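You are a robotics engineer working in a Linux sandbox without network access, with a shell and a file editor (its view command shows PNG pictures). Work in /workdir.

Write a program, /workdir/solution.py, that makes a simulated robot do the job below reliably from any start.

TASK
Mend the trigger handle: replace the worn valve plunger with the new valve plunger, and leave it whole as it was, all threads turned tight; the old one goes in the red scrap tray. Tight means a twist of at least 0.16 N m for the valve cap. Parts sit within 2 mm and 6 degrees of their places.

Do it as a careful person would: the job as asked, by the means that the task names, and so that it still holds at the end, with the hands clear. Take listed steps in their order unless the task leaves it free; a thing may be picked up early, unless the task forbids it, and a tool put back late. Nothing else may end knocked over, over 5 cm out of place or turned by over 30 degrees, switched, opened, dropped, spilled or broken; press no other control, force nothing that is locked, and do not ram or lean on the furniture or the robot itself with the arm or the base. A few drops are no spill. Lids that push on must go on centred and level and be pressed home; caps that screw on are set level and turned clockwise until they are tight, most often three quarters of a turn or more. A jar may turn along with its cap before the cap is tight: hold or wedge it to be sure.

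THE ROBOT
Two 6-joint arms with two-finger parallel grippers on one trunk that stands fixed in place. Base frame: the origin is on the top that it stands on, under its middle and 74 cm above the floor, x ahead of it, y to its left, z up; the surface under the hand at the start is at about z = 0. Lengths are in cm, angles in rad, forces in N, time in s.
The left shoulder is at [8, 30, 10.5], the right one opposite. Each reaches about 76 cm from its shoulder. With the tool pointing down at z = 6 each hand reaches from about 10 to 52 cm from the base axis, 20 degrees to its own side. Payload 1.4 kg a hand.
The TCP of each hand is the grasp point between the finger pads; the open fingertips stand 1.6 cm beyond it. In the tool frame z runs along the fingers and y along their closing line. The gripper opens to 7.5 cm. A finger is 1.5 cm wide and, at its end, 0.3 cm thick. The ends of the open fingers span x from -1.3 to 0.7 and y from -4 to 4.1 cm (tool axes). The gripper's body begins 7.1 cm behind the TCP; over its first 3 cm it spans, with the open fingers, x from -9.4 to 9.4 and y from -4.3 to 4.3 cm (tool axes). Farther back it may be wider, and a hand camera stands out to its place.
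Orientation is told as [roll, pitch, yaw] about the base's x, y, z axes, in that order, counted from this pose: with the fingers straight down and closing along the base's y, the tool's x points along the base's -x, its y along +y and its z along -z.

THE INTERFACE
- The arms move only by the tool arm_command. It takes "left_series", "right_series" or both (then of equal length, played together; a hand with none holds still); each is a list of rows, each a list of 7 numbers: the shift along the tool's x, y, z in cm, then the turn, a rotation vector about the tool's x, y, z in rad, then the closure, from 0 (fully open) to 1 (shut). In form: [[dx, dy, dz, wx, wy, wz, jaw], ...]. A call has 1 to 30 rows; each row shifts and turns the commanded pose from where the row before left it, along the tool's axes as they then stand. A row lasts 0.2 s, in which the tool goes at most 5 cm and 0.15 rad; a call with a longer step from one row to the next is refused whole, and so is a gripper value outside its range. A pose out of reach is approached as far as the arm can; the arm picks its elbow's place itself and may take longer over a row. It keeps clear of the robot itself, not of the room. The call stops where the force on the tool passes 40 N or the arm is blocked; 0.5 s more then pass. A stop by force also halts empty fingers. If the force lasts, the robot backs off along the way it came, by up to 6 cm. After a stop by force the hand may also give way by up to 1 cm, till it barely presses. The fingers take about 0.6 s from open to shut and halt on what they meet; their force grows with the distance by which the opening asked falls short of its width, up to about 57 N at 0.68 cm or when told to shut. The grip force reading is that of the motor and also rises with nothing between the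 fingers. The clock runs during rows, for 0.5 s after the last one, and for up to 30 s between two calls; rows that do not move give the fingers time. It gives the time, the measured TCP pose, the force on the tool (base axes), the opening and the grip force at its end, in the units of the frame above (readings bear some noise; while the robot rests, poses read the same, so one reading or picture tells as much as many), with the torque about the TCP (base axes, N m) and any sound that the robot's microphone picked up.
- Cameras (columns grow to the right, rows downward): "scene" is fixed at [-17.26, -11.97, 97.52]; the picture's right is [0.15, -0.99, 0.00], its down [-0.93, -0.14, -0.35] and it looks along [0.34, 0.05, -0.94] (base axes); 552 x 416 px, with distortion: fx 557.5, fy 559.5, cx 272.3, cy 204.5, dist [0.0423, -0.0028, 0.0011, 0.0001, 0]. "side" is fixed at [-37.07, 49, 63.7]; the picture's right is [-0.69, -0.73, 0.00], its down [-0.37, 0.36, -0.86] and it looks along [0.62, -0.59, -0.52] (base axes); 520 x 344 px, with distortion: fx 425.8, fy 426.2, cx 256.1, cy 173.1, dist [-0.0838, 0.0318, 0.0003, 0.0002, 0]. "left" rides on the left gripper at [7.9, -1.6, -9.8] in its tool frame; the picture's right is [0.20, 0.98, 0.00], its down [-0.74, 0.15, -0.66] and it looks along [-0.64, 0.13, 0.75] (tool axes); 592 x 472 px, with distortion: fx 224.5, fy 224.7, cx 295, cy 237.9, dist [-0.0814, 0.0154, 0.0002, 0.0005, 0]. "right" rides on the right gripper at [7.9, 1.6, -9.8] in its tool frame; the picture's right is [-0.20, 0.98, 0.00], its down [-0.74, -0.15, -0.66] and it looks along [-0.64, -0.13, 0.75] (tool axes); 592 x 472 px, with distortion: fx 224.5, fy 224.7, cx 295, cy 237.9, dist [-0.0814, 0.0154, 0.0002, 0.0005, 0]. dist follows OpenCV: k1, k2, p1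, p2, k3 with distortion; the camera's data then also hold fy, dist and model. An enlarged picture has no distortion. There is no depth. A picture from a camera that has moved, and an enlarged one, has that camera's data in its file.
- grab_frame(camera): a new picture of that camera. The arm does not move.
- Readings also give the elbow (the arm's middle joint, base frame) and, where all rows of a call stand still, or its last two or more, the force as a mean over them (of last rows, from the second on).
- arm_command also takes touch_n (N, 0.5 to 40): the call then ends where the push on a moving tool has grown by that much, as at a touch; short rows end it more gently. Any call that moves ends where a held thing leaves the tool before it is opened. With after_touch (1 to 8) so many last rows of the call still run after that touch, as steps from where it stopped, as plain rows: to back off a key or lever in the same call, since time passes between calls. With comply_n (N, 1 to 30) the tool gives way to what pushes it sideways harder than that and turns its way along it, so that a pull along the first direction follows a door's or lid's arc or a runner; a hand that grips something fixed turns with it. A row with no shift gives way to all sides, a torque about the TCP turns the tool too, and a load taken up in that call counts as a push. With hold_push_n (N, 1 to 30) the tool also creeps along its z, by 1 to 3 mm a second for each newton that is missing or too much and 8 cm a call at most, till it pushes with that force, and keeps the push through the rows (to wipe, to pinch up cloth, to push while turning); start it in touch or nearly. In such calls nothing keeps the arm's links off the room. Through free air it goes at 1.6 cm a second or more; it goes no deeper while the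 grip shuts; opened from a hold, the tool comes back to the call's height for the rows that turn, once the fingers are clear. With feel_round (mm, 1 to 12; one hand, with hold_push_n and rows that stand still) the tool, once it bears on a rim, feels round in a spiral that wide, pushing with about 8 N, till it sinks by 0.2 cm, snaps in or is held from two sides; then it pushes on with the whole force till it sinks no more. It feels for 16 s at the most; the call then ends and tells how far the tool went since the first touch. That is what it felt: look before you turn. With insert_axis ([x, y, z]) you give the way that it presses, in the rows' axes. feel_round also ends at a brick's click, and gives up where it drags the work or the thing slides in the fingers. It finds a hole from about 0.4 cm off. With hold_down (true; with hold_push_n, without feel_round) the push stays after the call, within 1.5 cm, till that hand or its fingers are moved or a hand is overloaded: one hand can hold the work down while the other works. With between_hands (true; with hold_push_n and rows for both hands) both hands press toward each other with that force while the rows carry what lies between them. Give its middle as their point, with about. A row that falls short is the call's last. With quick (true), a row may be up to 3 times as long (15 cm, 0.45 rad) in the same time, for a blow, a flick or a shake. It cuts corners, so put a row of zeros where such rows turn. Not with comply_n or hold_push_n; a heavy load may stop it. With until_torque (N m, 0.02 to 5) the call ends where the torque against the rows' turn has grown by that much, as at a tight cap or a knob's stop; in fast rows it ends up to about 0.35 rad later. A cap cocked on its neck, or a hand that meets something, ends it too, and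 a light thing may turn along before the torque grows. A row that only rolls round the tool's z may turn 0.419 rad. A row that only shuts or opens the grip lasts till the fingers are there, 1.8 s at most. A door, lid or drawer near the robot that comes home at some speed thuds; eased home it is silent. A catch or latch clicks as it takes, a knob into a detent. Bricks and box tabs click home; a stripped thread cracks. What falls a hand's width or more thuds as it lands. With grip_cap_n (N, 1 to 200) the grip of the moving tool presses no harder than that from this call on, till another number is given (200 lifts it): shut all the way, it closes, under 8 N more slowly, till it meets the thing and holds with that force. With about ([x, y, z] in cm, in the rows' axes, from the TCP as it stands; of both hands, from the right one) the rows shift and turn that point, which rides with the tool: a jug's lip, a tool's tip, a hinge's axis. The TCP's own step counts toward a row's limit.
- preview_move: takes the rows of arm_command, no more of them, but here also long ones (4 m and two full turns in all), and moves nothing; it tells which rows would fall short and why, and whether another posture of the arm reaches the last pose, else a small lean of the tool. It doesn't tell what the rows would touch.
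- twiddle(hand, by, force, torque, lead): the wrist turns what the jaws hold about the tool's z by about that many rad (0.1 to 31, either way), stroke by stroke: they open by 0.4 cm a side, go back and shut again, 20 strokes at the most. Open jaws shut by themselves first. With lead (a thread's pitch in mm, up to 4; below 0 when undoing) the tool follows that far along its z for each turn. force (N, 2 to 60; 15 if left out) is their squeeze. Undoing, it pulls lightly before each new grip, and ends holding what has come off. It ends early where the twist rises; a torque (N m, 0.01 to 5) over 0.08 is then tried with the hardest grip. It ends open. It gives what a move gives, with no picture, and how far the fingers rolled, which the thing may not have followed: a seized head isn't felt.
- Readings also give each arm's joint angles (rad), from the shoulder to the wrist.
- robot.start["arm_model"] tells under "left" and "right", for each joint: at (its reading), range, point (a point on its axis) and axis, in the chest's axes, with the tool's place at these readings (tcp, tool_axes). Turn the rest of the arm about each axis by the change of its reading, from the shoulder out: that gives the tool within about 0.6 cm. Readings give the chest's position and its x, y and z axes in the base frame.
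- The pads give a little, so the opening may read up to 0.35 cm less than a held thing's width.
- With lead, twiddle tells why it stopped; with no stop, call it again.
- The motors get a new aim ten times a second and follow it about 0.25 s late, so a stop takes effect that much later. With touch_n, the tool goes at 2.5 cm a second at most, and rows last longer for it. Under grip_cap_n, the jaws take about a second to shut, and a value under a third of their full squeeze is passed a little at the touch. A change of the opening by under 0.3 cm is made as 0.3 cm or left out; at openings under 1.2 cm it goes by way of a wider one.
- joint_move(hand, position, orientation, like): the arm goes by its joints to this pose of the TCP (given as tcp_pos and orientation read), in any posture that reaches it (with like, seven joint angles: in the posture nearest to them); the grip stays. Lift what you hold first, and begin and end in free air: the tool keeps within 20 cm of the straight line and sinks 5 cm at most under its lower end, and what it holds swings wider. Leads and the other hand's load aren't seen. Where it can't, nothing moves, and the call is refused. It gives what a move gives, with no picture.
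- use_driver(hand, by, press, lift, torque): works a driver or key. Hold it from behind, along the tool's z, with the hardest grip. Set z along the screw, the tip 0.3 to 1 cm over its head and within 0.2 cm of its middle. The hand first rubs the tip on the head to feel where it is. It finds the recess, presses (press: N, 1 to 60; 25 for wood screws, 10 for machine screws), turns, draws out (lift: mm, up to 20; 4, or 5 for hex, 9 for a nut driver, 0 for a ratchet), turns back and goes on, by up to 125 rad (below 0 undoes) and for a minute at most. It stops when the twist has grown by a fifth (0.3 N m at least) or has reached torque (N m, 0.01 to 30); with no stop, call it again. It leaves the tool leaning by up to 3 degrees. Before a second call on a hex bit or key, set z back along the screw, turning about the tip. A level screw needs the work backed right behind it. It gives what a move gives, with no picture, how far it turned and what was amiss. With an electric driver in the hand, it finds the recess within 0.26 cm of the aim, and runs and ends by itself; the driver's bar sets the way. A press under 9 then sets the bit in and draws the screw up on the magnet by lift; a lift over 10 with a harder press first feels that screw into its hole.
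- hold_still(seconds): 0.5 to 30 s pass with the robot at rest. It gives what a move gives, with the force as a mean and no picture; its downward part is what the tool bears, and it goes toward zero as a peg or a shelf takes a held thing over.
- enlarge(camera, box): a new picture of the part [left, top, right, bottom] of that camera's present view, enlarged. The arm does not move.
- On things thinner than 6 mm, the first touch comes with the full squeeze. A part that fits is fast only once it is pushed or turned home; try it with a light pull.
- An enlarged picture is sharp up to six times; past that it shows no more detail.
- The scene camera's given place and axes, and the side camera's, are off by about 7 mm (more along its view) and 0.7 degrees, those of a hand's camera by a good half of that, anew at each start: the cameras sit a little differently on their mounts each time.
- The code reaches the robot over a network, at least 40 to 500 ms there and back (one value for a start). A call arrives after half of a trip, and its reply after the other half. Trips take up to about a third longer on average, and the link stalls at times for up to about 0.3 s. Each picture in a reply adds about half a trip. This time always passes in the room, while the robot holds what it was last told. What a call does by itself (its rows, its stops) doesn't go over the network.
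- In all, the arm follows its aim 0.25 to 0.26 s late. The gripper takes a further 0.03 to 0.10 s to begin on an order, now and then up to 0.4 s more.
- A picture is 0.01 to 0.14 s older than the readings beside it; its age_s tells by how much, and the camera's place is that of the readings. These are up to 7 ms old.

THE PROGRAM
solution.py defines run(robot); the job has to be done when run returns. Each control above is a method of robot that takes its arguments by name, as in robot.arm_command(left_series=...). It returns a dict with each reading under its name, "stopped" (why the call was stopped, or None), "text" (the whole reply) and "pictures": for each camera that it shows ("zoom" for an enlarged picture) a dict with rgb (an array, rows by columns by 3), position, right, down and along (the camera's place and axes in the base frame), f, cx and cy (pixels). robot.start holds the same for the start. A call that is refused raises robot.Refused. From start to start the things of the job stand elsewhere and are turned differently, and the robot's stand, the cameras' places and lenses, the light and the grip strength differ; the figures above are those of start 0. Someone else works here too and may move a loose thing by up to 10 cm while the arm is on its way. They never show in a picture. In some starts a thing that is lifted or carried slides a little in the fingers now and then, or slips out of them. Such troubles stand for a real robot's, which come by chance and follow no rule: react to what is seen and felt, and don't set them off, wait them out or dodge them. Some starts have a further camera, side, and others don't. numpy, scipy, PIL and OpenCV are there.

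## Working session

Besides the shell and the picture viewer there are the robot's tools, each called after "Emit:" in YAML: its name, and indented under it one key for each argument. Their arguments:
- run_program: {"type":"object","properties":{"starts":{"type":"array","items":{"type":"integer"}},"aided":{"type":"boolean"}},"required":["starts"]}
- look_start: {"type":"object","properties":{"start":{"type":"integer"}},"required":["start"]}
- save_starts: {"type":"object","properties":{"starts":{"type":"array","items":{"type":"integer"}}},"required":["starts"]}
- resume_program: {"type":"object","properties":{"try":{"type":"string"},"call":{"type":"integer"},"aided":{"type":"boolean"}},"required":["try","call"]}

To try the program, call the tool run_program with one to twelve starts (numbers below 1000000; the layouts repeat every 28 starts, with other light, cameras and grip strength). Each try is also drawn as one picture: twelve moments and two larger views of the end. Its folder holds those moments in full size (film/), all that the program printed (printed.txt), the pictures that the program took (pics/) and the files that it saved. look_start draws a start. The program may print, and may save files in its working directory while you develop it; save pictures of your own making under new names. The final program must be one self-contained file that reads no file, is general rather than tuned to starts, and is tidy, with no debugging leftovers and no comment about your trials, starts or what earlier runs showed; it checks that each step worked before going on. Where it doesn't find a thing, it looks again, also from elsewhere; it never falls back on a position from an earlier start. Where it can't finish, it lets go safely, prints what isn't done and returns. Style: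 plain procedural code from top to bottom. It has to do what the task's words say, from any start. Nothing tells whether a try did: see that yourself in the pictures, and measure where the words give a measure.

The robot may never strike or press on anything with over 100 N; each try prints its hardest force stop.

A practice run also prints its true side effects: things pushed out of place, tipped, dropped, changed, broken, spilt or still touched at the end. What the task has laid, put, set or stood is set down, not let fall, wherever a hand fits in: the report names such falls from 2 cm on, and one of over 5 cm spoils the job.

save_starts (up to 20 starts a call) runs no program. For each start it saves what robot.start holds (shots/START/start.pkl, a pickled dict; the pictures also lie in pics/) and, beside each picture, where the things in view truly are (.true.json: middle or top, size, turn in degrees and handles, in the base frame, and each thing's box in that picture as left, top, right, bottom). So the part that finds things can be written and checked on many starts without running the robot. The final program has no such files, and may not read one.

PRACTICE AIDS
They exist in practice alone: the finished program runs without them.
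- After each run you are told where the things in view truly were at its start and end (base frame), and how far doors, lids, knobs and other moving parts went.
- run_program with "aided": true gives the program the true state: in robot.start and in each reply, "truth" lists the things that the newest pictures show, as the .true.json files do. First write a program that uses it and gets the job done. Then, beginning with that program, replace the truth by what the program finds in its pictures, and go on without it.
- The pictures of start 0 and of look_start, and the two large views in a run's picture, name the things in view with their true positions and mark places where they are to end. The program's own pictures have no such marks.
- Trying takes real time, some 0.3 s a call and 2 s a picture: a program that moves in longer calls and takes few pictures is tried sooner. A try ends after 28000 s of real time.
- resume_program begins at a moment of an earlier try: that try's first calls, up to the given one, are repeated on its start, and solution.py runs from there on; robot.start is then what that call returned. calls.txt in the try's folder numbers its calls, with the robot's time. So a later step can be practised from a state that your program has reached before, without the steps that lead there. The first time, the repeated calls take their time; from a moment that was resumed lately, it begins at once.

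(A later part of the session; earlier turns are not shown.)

```bash
cd /workdir; ls; cat dev/lib0.py
```

```text
dev
pics
runs
shots
solution.py
start0
import numpy as np, time, pickle, cv2
from scipy.spatial.transform import Rotation as Rot
np.set_printoptions(precision=3,suppress=True,linewidth=200)
R0=np.diag([-1.,1.,-1.])
J=[0,1,3,4,5,6]
def rv(w): return cv2.Rodrigues(np.asarray(w,float))[0]
def lg(R): return Rot.from_matrix(R).as_rotvec()
def rmat(rpy): return Rot.from_euler('xyz',rpy).as_matrix()@R0
def pose(r,h): return np.array(r[h+'_tcp_pos'],float), rmat(r[h+'_orientation'])
def joints(r,h): return np.array(r[h+'_joint angles'])[J]
def model(start,h):
    m=start['arm_model'][h]; c=np.array(start['chest position'])
    ax=np.array(m['axis'])[J]; ax/=np.linalg.norm(ax,axis=1)[:,None]
    u,_,vt=np.linalg.svd(np.array(m['tool_axes']).T)
    return dict(at=np.array(m['at'])[J],rng=np.array(m['range'])[J],pt=np.array(m['point'])[J]+c,ax=ax,tcp=np.array(m['tcp'])+c,R=u@vt)
def fk(M,q,full=False):
    R=np.eye(3);t=np.zeros(3);P=[];A=[]
    for i in range(6):
        P.append(R@M['pt'][i]+t);A.append(R@M['ax'][i])
        Ri=rv(M['ax'][i]*(q[i]-M['at'][i]))
        t=t+R@(M['pt'][i]-Ri@M['pt'][i]);R=R@Ri
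    p=R@M['tcp']+t;R=R@M['R']
    return (p,R,np.array(P),np.array(A)) if full else (p,R)
def jac(M,q):
    p,R,P,A=fk(M,q,True); return np.vstack([np.cross(A,p-P).T,A.T])
def ik(M,p,R,q):
    q=q.copy()
    for _ in range(60):
        p1,R1,P,A=fk(M,q,True)
        e=np.r_[p-p1,20*lg(R@R1.T)]
        if np.linalg.norm(e)<1e-3: break
        Jm=np.vstack([np.cross(A,p1-P).T,20*A.T])
        d=np.linalg.solve(Jm.T@Jm+0.05*np.eye(6),Jm.T@e)
        q+=d*min(1,0.4/np.abs(d).max())
    ok=np.linalg.norm(e)<0.02 and (q>M['rng'][:,0]+0.03).all() and (q<M['rng'][:,1]-0.03).all()
    return q,ok
def down(M,p,rel=0,lean=0):
    a=np.arctan2(p[1]-M['pt'][0][1],p[0]-M['pt'][0][0])
    return rv([0,0,a])@rv([0,-lean,0])@rv([0,0,rel])@R0
def rows_to(p0,Ra,p1,Rb,jaw,step=3.0,turn=0.12):
    w=lg(Ra.T@Rb)
    n=max(1,int(np.ceil(max(np.linalg.norm(p1-p0)/step,np.linalg.norm(w)/turn))))
    rows=[];R=Ra
    for i in range(n):
        rows.append([*map(float,R.T@(p1-p0)/n),*map(float,w/n),float(jaw)])
        R=R@rv(w/n)
    return rows
def brief(r,h):
    return f"t={r['clock']} p={r[h+'_tcp_pos']} o={r[h+'_orientation']} F={r[h+'_wrist_force']} T={r[h+'_torque']} gap={r[h+'_finger_gap']} g={r[h+'_gripper_force']} stop={r['stopped']}"
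class Arm:
    def __init__(s,robot,h):
        s.robot=robot;s.h=h;s.r=robot.start;s.M=model(robot.start,h) if 'arm_model' in robot.start else model(pickle.load(open('/workdir/shots/0/start.pkl','rb')),h)
        s.p,s.R=pose(s.r,h);s.jaw=0;s.log=[]
    def go(s,p1,R1=None,jaw=None,step=3.0,**k):
        p1=np.array(p1,float);R1=s.R if R1 is None else R1
        if jaw is not None: s.jaw=jaw
        q,ok=ik(s.M,p1,R1,joints(s.r,s.h))
        if not ok: print('NOT REACHABLE',p1,q);return None
        rows=rows_to(s.p,s.R,p1,R1,s.jaw,step)
        for i in range(0,len(rows),30): s.r=s.robot.arm_command(**{s.h+'_series':rows[i:i+30]},**k)
        s.p,s.R=p1,R1
        p,R=pose(s.r,s.h)
        if s.r['stopped']: s.p,s.R=p,R
        print('go',p1,'err',p-p1,np.degrees(lg(R@R1.T)),'F',s.r[s.h+'_wrist_force'],'gap',s.r[s.h+'_finger_gap'],s.r['stopped'] or '')
        return s.r
    def snap(s,cam=None,box=None,tag=''):
        cam=cam or s.h
        pic=s.robot.grab_frame(camera=cam)['pictures'][cam] if box is None else s.robot.enlarge(camera=cam,box=[int(b) for b in box])['pictures']['zoom']
        s.log.append(dict(pic=pic,cam=cam,box=box,tag=tag,r={k:v for k,v in s.r.items() if k!='pictures'},cmd=(s.p,s.R)))
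        return pic
    def zoom(s,cam,P,size,tag=''):
        pic=s.robot.start['pictures'][cam] if cam!=s.h else s.snap()
        u=proj(pic,P)[0];w=size*pic['f']/np.linalg.norm(P-pic['position'])/2
        H,W=pic['rgb'].shape[:2];hh=w*H/W
        if not(0<u[0]<W and 0<u[1]<H): return None
        return s.snap(cam,[max(0,u[0]-w),max(0,u[1]-hh),min(W,u[0]+w),min(H,u[1]+hh)],tag)
    def save(s): pickle.dump(s.log,open('log.pkl','wb'))
def camR(pic):
    u,_,vt=np.linalg.svd(np.array([pic['right'],pic['down'],pic['along']]));return u@vt
def proj(pic,P,R=None,c=None):
    R=camR(pic) if R is None else R;c=pic['position'] if c is None else c
    X=(np.atleast_2d(P)-c)@R.T;x=X[:,0]/X[:,2];y=X[:,1]/X[:,2]
    if 'dist' in pic:
        k1,k2,p1,p2,k3=pic['dist'];r2=x*x+y*y;g=1+k1*r2+k2*r2*r2+k3*r2**3
        x,y=x*g+2*p1*x*y+p2*(r2+2*x*x),y*g+p1*(r2+2*y*y)+2*p2*x*y
    return np.c_[pic['f']*x+pic['cx'],pic.get('fy',pic['f'])*y+pic['cy']]
def rays(pic,uv):
    K=np.array([[pic['f'],0,pic['cx']],[0,pic.get('fy',pic['f']),pic['cy']],[0,0,1]])
    n=cv2.undistortPointsIter(np.array(uv,float).reshape(-1,1,2),K,np.array(pic.get('dist',np.zeros(5)),float),None,None,(1,30,0)).reshape(-1,2)
    return np.c_[n,np.ones(len(n))]@camR(pic)
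def onz(pic,uv,z):
    d=rays(pic,uv);return pic['position']+d*((z-pic['position'][2])/d[:,2])[:,None]
def truth(r,name):
    return [t for t in r['truth'] if t['name']==name and 'centre' in t][0]
DB=np.array([8,18,19,14,7,12])*1e-3;CEN=np.array([0,-10,0,0,0,0])*1e-3
def qm(A): return ik(A.M,*pose(A.r,A.h),joints(A.r,A.h))[0]
def qcmd(A): return ik(A.M,A.p,A.R,joints(A.r,A.h))[0]
def send(A,qs,jaw=None,rest=2,**k):
    if jaw is not None: A.jaw=jaw
    rows=[]
    for q in qs:
        p,R=fk(A.M,q)
        for row in rows_to(A.p,A.R,p,R,A.jaw,4,.145):
            row=np.r_[np.round(row[:3],2),np.round(row[3:],3)];A.p=A.p+A.R@row[:3];A.R=A.R@rv(row[3:6]);rows.append([float(v) for v in row])
    rows+=[[0,0,0,0,0,0,float(A.jaw)]]*rest
    for i in range(0,len(rows),30): A.r=A.robot.arm_command(**{A.h+'_series':rows[i:i+30]},**k)
    if A.r['stopped']: A.p,A.R=pose(A.r,A.h);print('STOP',A.r['stopped'])
def settle(A,p,R,off,n=5,tol=1.5e-3,verbose=True,**k):
    qt,ok=ik(A.M,np.array(p,float),R,qm(A)+off);qt-=off
    if not ok: print('UNREACH',qt)
    for i in range(n):
        q=qm(A);qc=qcmd(A);e=qt-q;s=qc-q
        if np.abs(e).max()<tol*1.5: break
        push=np.where(np.abs(e)>tol,CEN+np.sign(e)*np.clip(np.sign(e)*(s-CEN),.8*DB,2*DB),CEN+(s-CEN)*.5)
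        send(A,[qt+push],**k)
        if verbose:
            q=qm(A);p1,R1=fk(A.M,q+off);print('  settle',i,'e',np.round((qt-q)*1e3).astype(int),'slack',np.round((qcmd(A)-q)*1e3).astype(int),'dp',np.round(p1-p,2),'dR',np.round(np.degrees(lg(R1@R.T)),1))
        if A.r['stopped']: break
def true_pose(A,off): return fk(A.M,qm(A)+off)
def say(A,r,off):
    A.r=r;p,R=true_pose(A,off)
    print('>>',[l for l in r['text'].split('\n') if not l.startswith(('left_','right_','chest'))],'true',p,np.degrees(Rot.from_matrix(R@R0).as_euler('xyz')),'F',r[A.h+'_wrist_force'],'T',r[A.h+'_torque'],'gap',r[A.h+'_finger_gap'],r[A.h+'_gripper_force'])

def path(A,poses,off,jaw=None,bias=0,**k):
    q=qm(A);s=qcmd(A)-q;qs=[]
    for p,R in poses:
        q1=ik(A.M,np.array(p,float),R,q+off)[0]-off;s=np.clip(s+6*(q1-q),CEN-DB,CEN+DB);q=q1;qs.append(q+s+bias)
    send(A,qs,jaw,**k)
def line(A,p1,off,R=None,step=.5,**k):
    p,R_=true_pose(A,off);R=R_ if R is None else R;n=int(np.linalg.norm(p1-p)/step)+1
    path(A,[(p+(p1-p)*(i+1)/n,R) for i in range(n)],off,**k)
def grip(A,jaw,**k):
    A.jaw=jaw;A.r=A.robot.arm_command(**{A.h+'_series':[[0,0,0,0,0,0,float(jaw)]]*2},**k)
def st(A,off,tag):
    p,R=true_pose(A,off);r=A.r
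    print(tag.ljust(10),'t',r['clock'],'true',np.round(p,2),np.round(np.degrees(Rot.from_matrix(R@R0).as_euler('xyz')),1),'slack',np.round((qcmd(A)-qm(A))*1e3).astype(int),'F',r[A.h+'_wrist_force'],'T',r[A.h+'_torque'],'gap',r[A.h+'_finger_gap'],r[A.h+'_gripper_force'],r['stopped'] or '',[l for l in r['text'].split('\n') if not l.startswith(('left','right','chest','clock'))] or '')

def move(A,p1,R1,off):
    p,R=true_pose(A,off);w=lg(R1@R.T);p1=np.array(p1,float);n=int(max(np.linalg.norm(p1-p)/2,np.linalg.norm(w)/.1))+1
    path(A,[(p+(p1-p)*(i+1)/n,rv(w*(i+1)/n)@R) for i in range(n)],off)
def tr(A,*names):
    for t in A.robot.grab_frame(camera=A.h)['truth']:
        if any(n in t['name'] for n in names) and 'centre' in t: print('     ',{k:v for k,v in t.items() if k!='box'})
def resync(A,slack):
    A.p,A.R=fk(A.M,qm(A)+np.array(slack)*1e-3)
```

```bash
cd /workdir; cat dev/fx.py; cat dev/ba2.py; cat dev/mont.py; ls dev runs
```

```text
exec(open('/workdir/dev/lib0.py').read())
from scipy.optimize import least_squares
G=dict(px0=-17.8,px1=11.9,pw=2.9,pz=0.4,ca=-13.6,cb=6.05,cl=0.82,cw=2.42,cz=6.0,sy=1.68,sz=6.1,sr=0.42,orad=1.4,oz=4.3,trad=0.55,ps0=-16.7,ps1=10.7,psy=1.87,psz=0.55,psr=0.45,kr=1.5,kz=9.15)
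KEY=np.array([[1,-.6,1],[-.6,-.6,-.6],[.6,.6,.6],[1.2,-1,-.4],[.8,.3,-1.1],[-.6,-.6,-.6],[1,-.6,1]],float)
def seg(a,b,out,n,k):
    a,b=np.array(a,float),np.array(b,float);t=(np.arange(n)[:,None]+.5)/n
    return np.c_[a+t*(b-a),np.tile((b-a)/np.linalg.norm(b-a),(n,1)),np.tile(out,(n,1)),np.full(n,k)]
def circ(c,r,n,k,a0=0,a1=2*np.pi):
    a=a0+(a1-a0)*(np.arange(n)+.5)/n;o=np.c_[np.cos(a),np.sin(a),0*a]
    return np.c_[np.array(c)+r*o,-np.sin(a),np.cos(a),0*a,o,np.full(n,k)]
def edges(g,eye,cap=True):
    E=[]
    for s in (-1,1):
        E.append(seg([g['px0']+1,s*g['pw'],g['pz']],[g['px1']-1,s*g['pw'],g['pz']],[0,s,0],60,0))
        x=g['px1'] if s>0 else g['px0']
        E.append(seg([x,-2,g['pz']],[x,2,g['pz']],[s,0,0],14,0))
        for c in (g['ca'],g['cb']):
            E.append(seg([c+s*g['cl'],-2.2,g['cz']],[c+s*g['cl'],2.2,g['cz']],[s,0,0],18,1))
            E.append(seg([c-.6,s*g['cw'],g['cz']],[c+.6,s*g['cw'],g['cz']],[0,s,0],7,1))
            E.append(circ([c,s*g['sy'],g['sz']],g['sr'],14,2))
        for c in (g['ps0'],g['ps1']): E.append(circ([c,s*g['psy'],g['psz']],g['psr'],14,5))
        for r,x0,x1,n,k in ((g['orad'],-11,-2.2,24,3),(g['trad'],8,12,14,6)):
            d=np.hypot(eye[1],eye[2]-g['oz']);a=np.arctan2(eye[2]-g['oz'],eye[1])+s*np.arccos(r/d);o=np.array([0,np.cos(a),np.sin(a)])
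            E.append(seg(np.array([x0,0,g['oz']])+r*o,np.array([x1,0,g['oz']])+r*o,o,n,k))
    if cap:
        a=np.arctan2(eye[1],eye[0]);E.append(circ([0,0,g['kz']],g['kr'],30,4,a+np.pi/2,a+1.5*np.pi))
    return np.vstack(E)
def visible(E,eye):
    d=eye-E[:,:3];d/=np.linalg.norm(d,axis=1)[:,None]
    x,y,z=np.moveaxis(E[:,None,:3]+d[:,None]*np.arange(.3,16,.3)[None,:,None],2,0);k=E[:,9:10]
    ro=np.hypot(y,z-4.3)
    hit=((x>-12)&(x<-1.5)&(ro<1.6)&(k!=3))|((x>-16.7)&(x<12.6)&(ro<np.where((x>-14)&(x<4.8),1.15,.8))&((k==0)|(k==5)))
    hit|=(np.abs(x)<1.9)&(np.abs(y)<1.9)&(z<6.1)&(z>1)|((np.hypot(x,y)<1.7)&(z<9.4)&(z>5)&(k!=4))
    hit|=((np.abs(x+13.6)<.95)|(np.abs(x-6.05)<.95))&(np.abs(y)<2.55)&(z<6.1)&(k!=1)&(k!=2)
    hit|=(x>-10)&(x<0)&(np.abs(y)<1)&(z>1)&(z<4)&(k==0)
    return ~hit.any(1)
def search(pic,img,E,R,c,w,mask=None):
    u=proj(pic,E[:,:3],R,c);t=proj(pic,E[:,:3]+.02*E[:,3:6],R,c)-u;o=proj(pic,E[:,:3]+.02*E[:,6:9],R,c)-u
    n=np.c_[-t[:,1],t[:,0]];n/=np.linalg.norm(n,axis=1)[:,None]+1e-9;n*=np.sign((n*o).sum(1))[:,None];t=np.c_[-n[:,1],n[:,0]]
    s=np.arange(-w-1.5,w+1.6,.5);H,W=img.shape[:2]
    prof=0
    for j in (-1,0,1):
        P=(u[:,None]+j*t[:,None]+n[:,None]*s[None,:,None]).astype(np.float32)
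        prof=prof+(cv2.remap(img,P[...,0],P[...,1],cv2.INTER_LINEAR,borderMode=cv2.BORDER_REPLICATE)*KEY[E[:,9].astype(int)][:,None]).sum(2)/3
    gr=prof[:,:-4]-prof[:,4:];s=s[2:-2]
    sc=gr*np.exp(-.5*(s/w)**2);i=np.clip(sc.argmax(1),1,len(s)-2);a=np.arange(len(u))
    g0,g1,g2=gr[a,i-1],gr[a,i],gr[a,i+1]
    off=s[i]+.25*(g2-g0)/np.maximum(2*g1-g0-g2,1e-3)
    ok=(g1>14)&(g1>=g0)&(g1>=g2)&(u[:,0]>3)&(u[:,0]<W-4)&(u[:,1]>3)&(u[:,1]<H-4)&((E[:,:3]-c)@R[2]>2)
    if mask is not None: ok&=~mask[np.clip(u[:,1],0,H-1).astype(int),np.clip(u[:,0],0,W-1).astype(int)]
    return u+n*off[:,None],n,ok
def step(R,c,x,ctr):
    D=rv(x[:3]);return R@D.T,ctr+D@(c-ctr)+x[3:6]
def fit(pic,g,R,c,ws,mask=None,cap=True):
    img=cv2.GaussianBlur(pic['rgb'].astype(np.float32),(0,0),.6)
    for w in ws:
        E=edges(g,c,cap);vis=visible(E,c);m,n,ok=search(pic,img,E,R,c,w,mask);ok&=vis
        K=np.eye(7)[E[ok,9].astype(int)]
        f=lambda x:np.r_[((proj(pic,E[ok,:3],*step(R,c,x,np.array([0,0,5.])))-m[ok])*n[ok]).sum(1)+K@x[6:],x[:3]*5,x[3:6]*.5,x[6:]*2]
        r=least_squares(f,np.zeros(13),loss='cauchy',f_scale=max(.3,w/6),max_nfev=15);R,c=step(R,c,r.x,np.array([0,0,5.]))
    res=r.fun[:ok.sum()]
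    return R,c,dict(m=m,n=n,ok=ok,res=res,E=E,inl=(np.abs(res)<.6).sum(),bias=r.x[6:])
def draw(pic,R,c,info,S=2):
    im=cv2.resize(pic['rgb'][:,:,::-1],None,fx=S,fy=S,interpolation=cv2.INTER_CUBIC)
    u=proj(pic,info['E'][info['ok'],:3],R,c)
    for p,r in zip(u,info['res']): cv2.circle(im,tuple(np.round((p+.5)*S-.5).astype(int)),1,(255,0,255) if abs(r)<.6 else (0,0,255),-1)
    return im
def fixframe(C,yaw): return rv([0,0,np.radians(yaw)]),np.array([C[0],C[1],0.])
def coarse(pic,g,R,c,mask=None,n=40):
    rng=np.random.default_rng(0);best=None
    im=pic['rgb'].astype(float);y=((im[...,0]>1.8*im[...,2])&(im[...,1]>1.5*im[...,2])&(im[...,0]>im[...,1])&(im[...,0]<1.5*im[...,1])).astype(np.uint8)
    y=cv2.morphologyEx(y,cv2.MORPH_OPEN,np.ones((7,7)));k,l,st,ce=cv2.connectedComponentsWithStats(y)
    u=proj(pic,[0,0,7.9],R,c)[0];i=1+np.argmin(np.linalg.norm(ce[1:]-u,axis=1)/np.sqrt(st[1:,4]))
    d=rays(pic,[ce[i]])[0]@camR(pic).T@R;d/=np.linalg.norm(d);c=np.array([0,0,7.9])-d*np.linalg.norm(c-[0,0,7.9])
    for j in range(n):
        R1,c1=step(R,c,np.r_[rng.normal(0,.04,3),0,0,0]*(j>0),np.array([0,0,7.9]))
        o=fit(pic,g,R1,c1,(12,8,5,3,2),mask)
        if best is None or o[2]['inl']>best[2]['inl']: best=o
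        if best[2]['inl']>.6*best[2]['ok'].sum() and j>=2: break
    return best
RUNS=(('005_start13',13,'right',(39.2,-24.4),135),('005_start0',0,'right',(14.5,-20),-90),('005_start22',22,'left',(14.5,20),-90))
exec(open('/workdir/dev/fx.py').read())
D,g=pickle.load(open('dev/D2.pkl','rb'))
def Tcam(M,h,q,mount,e):
    p,R=fk(M,q);p0,R0_=pose(e['r'],h);pic=e['pic']
    cl=R0_.T@(pic['position']-p0);Rl=camR(pic)@R0_
    return Rl@rv(mount[:3]).T@R.T,p+R@(cl+mount[3:])
Ms={};X={}
for run,s,h,C,yaw in RUNS: Ms[run]=model(pickle.load(open(f'shots/{s}/start.pkl','rb')),h)
for d in D:
    M=Ms[d['run']];e=d['e'];d['q'],_=ik(M,*pose(e['r'],d['h']),joints(e['r'],d['h']));d['dq']=ik(M,*e['cmd'],d['q'])[0]-d['q']
    _,_,P,A=fk(M,d['q'],True);com=[(P[1]+P[2])/2,(P[2]+P[3])/2,P[4],P[5]*.6+.4*fk(M,d['q'])[0]];ms=[1.5,1.,.6,.9];first=[1,2,3,5]
    d['tau']=np.array([sum(m*np.cross(c-P[j],[0,0,-.0981])@A[j] for c,m,f in zip(com,ms,first) if j<=f) for j in range(6)])
NP=12
def pred(d,x):
    i=[r[0] for r in RUNS].index(d['run']);xr=x[NP*i:NP*i+NP];xs=x[NP*len(RUNS):]
    q=d['q']+xr[:6]+xs[:6]*d['dq']+xs[6:12]*d['tau']
    R,c=Tcam(Ms[d['run']],d['h'],q,xr[6:12],d['e']);return R@d['Rf'],(c-d['tf'])@d['Rf']
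def kin(x):
    o=[]
    for d in D:
        R,c=pred(d,x);o.append(np.r_[lg(d['R'].T@R)*57.3/.3,((d['R'].T@R@(np.array([0,0,6])-c)+d['c']-[0,0,6]))/.08])
    return np.array(o)
def prior(x): return x/np.r_[np.tile([.1]*6+[.01]*3+[.3]*3,len(RUNS)),[1]*6,[.01]*6]
x=np.zeros(NP*len(RUNS)+12);keys=[k for k in G if k not in('kz',)]
for it in range(9):
    x=least_squares(lambda x:np.r_[kin(x).ravel(),prior(x)],x,loss='soft_l1',max_nfev=10,x_scale='jac').x
    Hs=np.eye(len(keys))*1.;bs=np.zeros(len(keys));tot=0;inl=0
    for d in D:
        pic=d['e']['pic'];o=fit(pic,g,d['R'],d['c'],(1.5,1.5),d['mask'])
        if 1:
            o2=fit(pic,g,*pred(d,x),(4,2,1.5,1.5),d['mask'])
            if o2[2]['inl']>o[2]['inl']: o=o2
        d['R'],d['c'],I=o;d['info']=I;ok=I['ok']
        def res(g,R,c): return ((proj(pic,edges(g,d['c'])[ok,:3],R,c)-I['m'][ok])*I['n'][ok]).sum(1)
        r0=res(g,d['R'],d['c'])
        Jg=np.array([(res({**g,k:g[k]+.01},d['R'],d['c'])-r0)/.01 for k in keys]).T
        Jp=np.array([(res(g,*step(d['R'],d['c'],np.eye(6)[i]*1e-4,np.array([0,0,5.])))-r0)/1e-4 for i in range(6)]).T
        w=1/np.sqrt(1+(r0/.4)**2);Jg*=w[:,None];Jp*=w[:,None];r=r0*w
        Q=np.eye(len(r))-Jp@np.linalg.pinv(Jp);Hs+=Jg.T@Q@Jg;bs-=Jg.T@Q@r;tot+=ok.sum();inl+=(np.abs(r0)<.5).sum()
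    a=np.array([(k=='cb')-(k=='ca') for k in keys],float);Hs+=1e6*np.outer(a,a);bs+=1e6*a*0;dx=np.linalg.solve(Hs,bs)
    for k,v in zip(keys,dx): g[k]+=v
    sc=19.65/(g['cb']-g['ca'])
    for k in keys: g[k]=9.15+(g[k]-9.15)*sc if k in('pz','cz','sz','oz','psz') else g[k]*sc
    for d in D: d['c']=(d['c']-[0,0,9.15])*sc+[0,0,9.15]
    print(it,inl,tot,round(sc,4),np.median(np.abs(kin(x)),0)*[.3,.3,.3,.08,.08,.08],flush=True)
print({k:round(float(v),3) for k,v in g.items()})
print(np.degrees(x[:-12].reshape(-1,NP)[:,:9]),x[:-12].reshape(-1,NP)[:,9:],x[-12:-6],x[-6:]*1000,sep='\n')
pickle.dump((D,g,x),open('dev/D3.pkl','wb'))
for d,r in list(zip(D,kin(x)))[::3]: print(d['run'][4:],str(d['e']['tag']).ljust(24),d['info']['inl'],np.round(r[:3]*.3,1),np.round(r[3:]*.08,2))
import sys,cv2,numpy as np
out=sys.argv[1]; cols=int(sys.argv[2]); fs=sys.argv[3:]
ims=[cv2.imread(f) for f in fs]
w=max(i.shape[1] for i in ims); h=max(i.shape[0] for i in ims)
T=[]
for f,i in zip(fs,ims):
    t=np.zeros((h,w,3),np.uint8); t[:i.shape[0],:i.shape[1]]=i
    cv2.putText(t,'/'.join(f.split('/')[-3:]).replace('/pics/',' ').replace('.png',''),(3,14),0,0.45,(0,255,255),1)
    T.append(t)
while len(T)%cols: T.append(np.zeros((h,w,3),np.uint8))
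cv2.imwrite(out,np.vstack([np.hstack(T[i:i+cols]) for i in range(0,len(T),cols)]))
dev:
D.pkl
D2.pkl
D3.pkl
ba.py
ba2.py
fx.py
lib0.py
m.png
mont.py
ov.py
sheet.py
sheet_scene_0.png
sheet_scene_18.png
sheet_scene_9.png
t1.py
t2.py
t3.py
t4.py
t5.py

runs:
003_start6
004_start0
005_start0
005_start13
005_start22
006_start13
007_start13
008_start13
009_start13
010_start13
```

```bash
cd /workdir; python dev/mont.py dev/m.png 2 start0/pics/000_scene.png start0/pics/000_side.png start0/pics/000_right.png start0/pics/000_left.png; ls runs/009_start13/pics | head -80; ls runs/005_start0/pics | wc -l
```

```text
190_zoom.json
190_zoom.png
198_zoom.json
198_zoom.png
205_zoom.json
205_zoom.png
212_zoom.json
212_zoom.png
215_zoom.json
215_zoom.png
223_right.json
223_right.png
225_zoom.json
225_zoom.png
233_right.json
233_right.png
237_zoom.json
237_zoom.png
255_right.json
255_right.png
256_zoom.json
256_zoom.png
265_right.json
265_right.png
286_right.json
286_right.png
287_zoom.json
287_zoom.png
292_right.json
292_right.png
293_zoom.json
293_zoom.png
72
```

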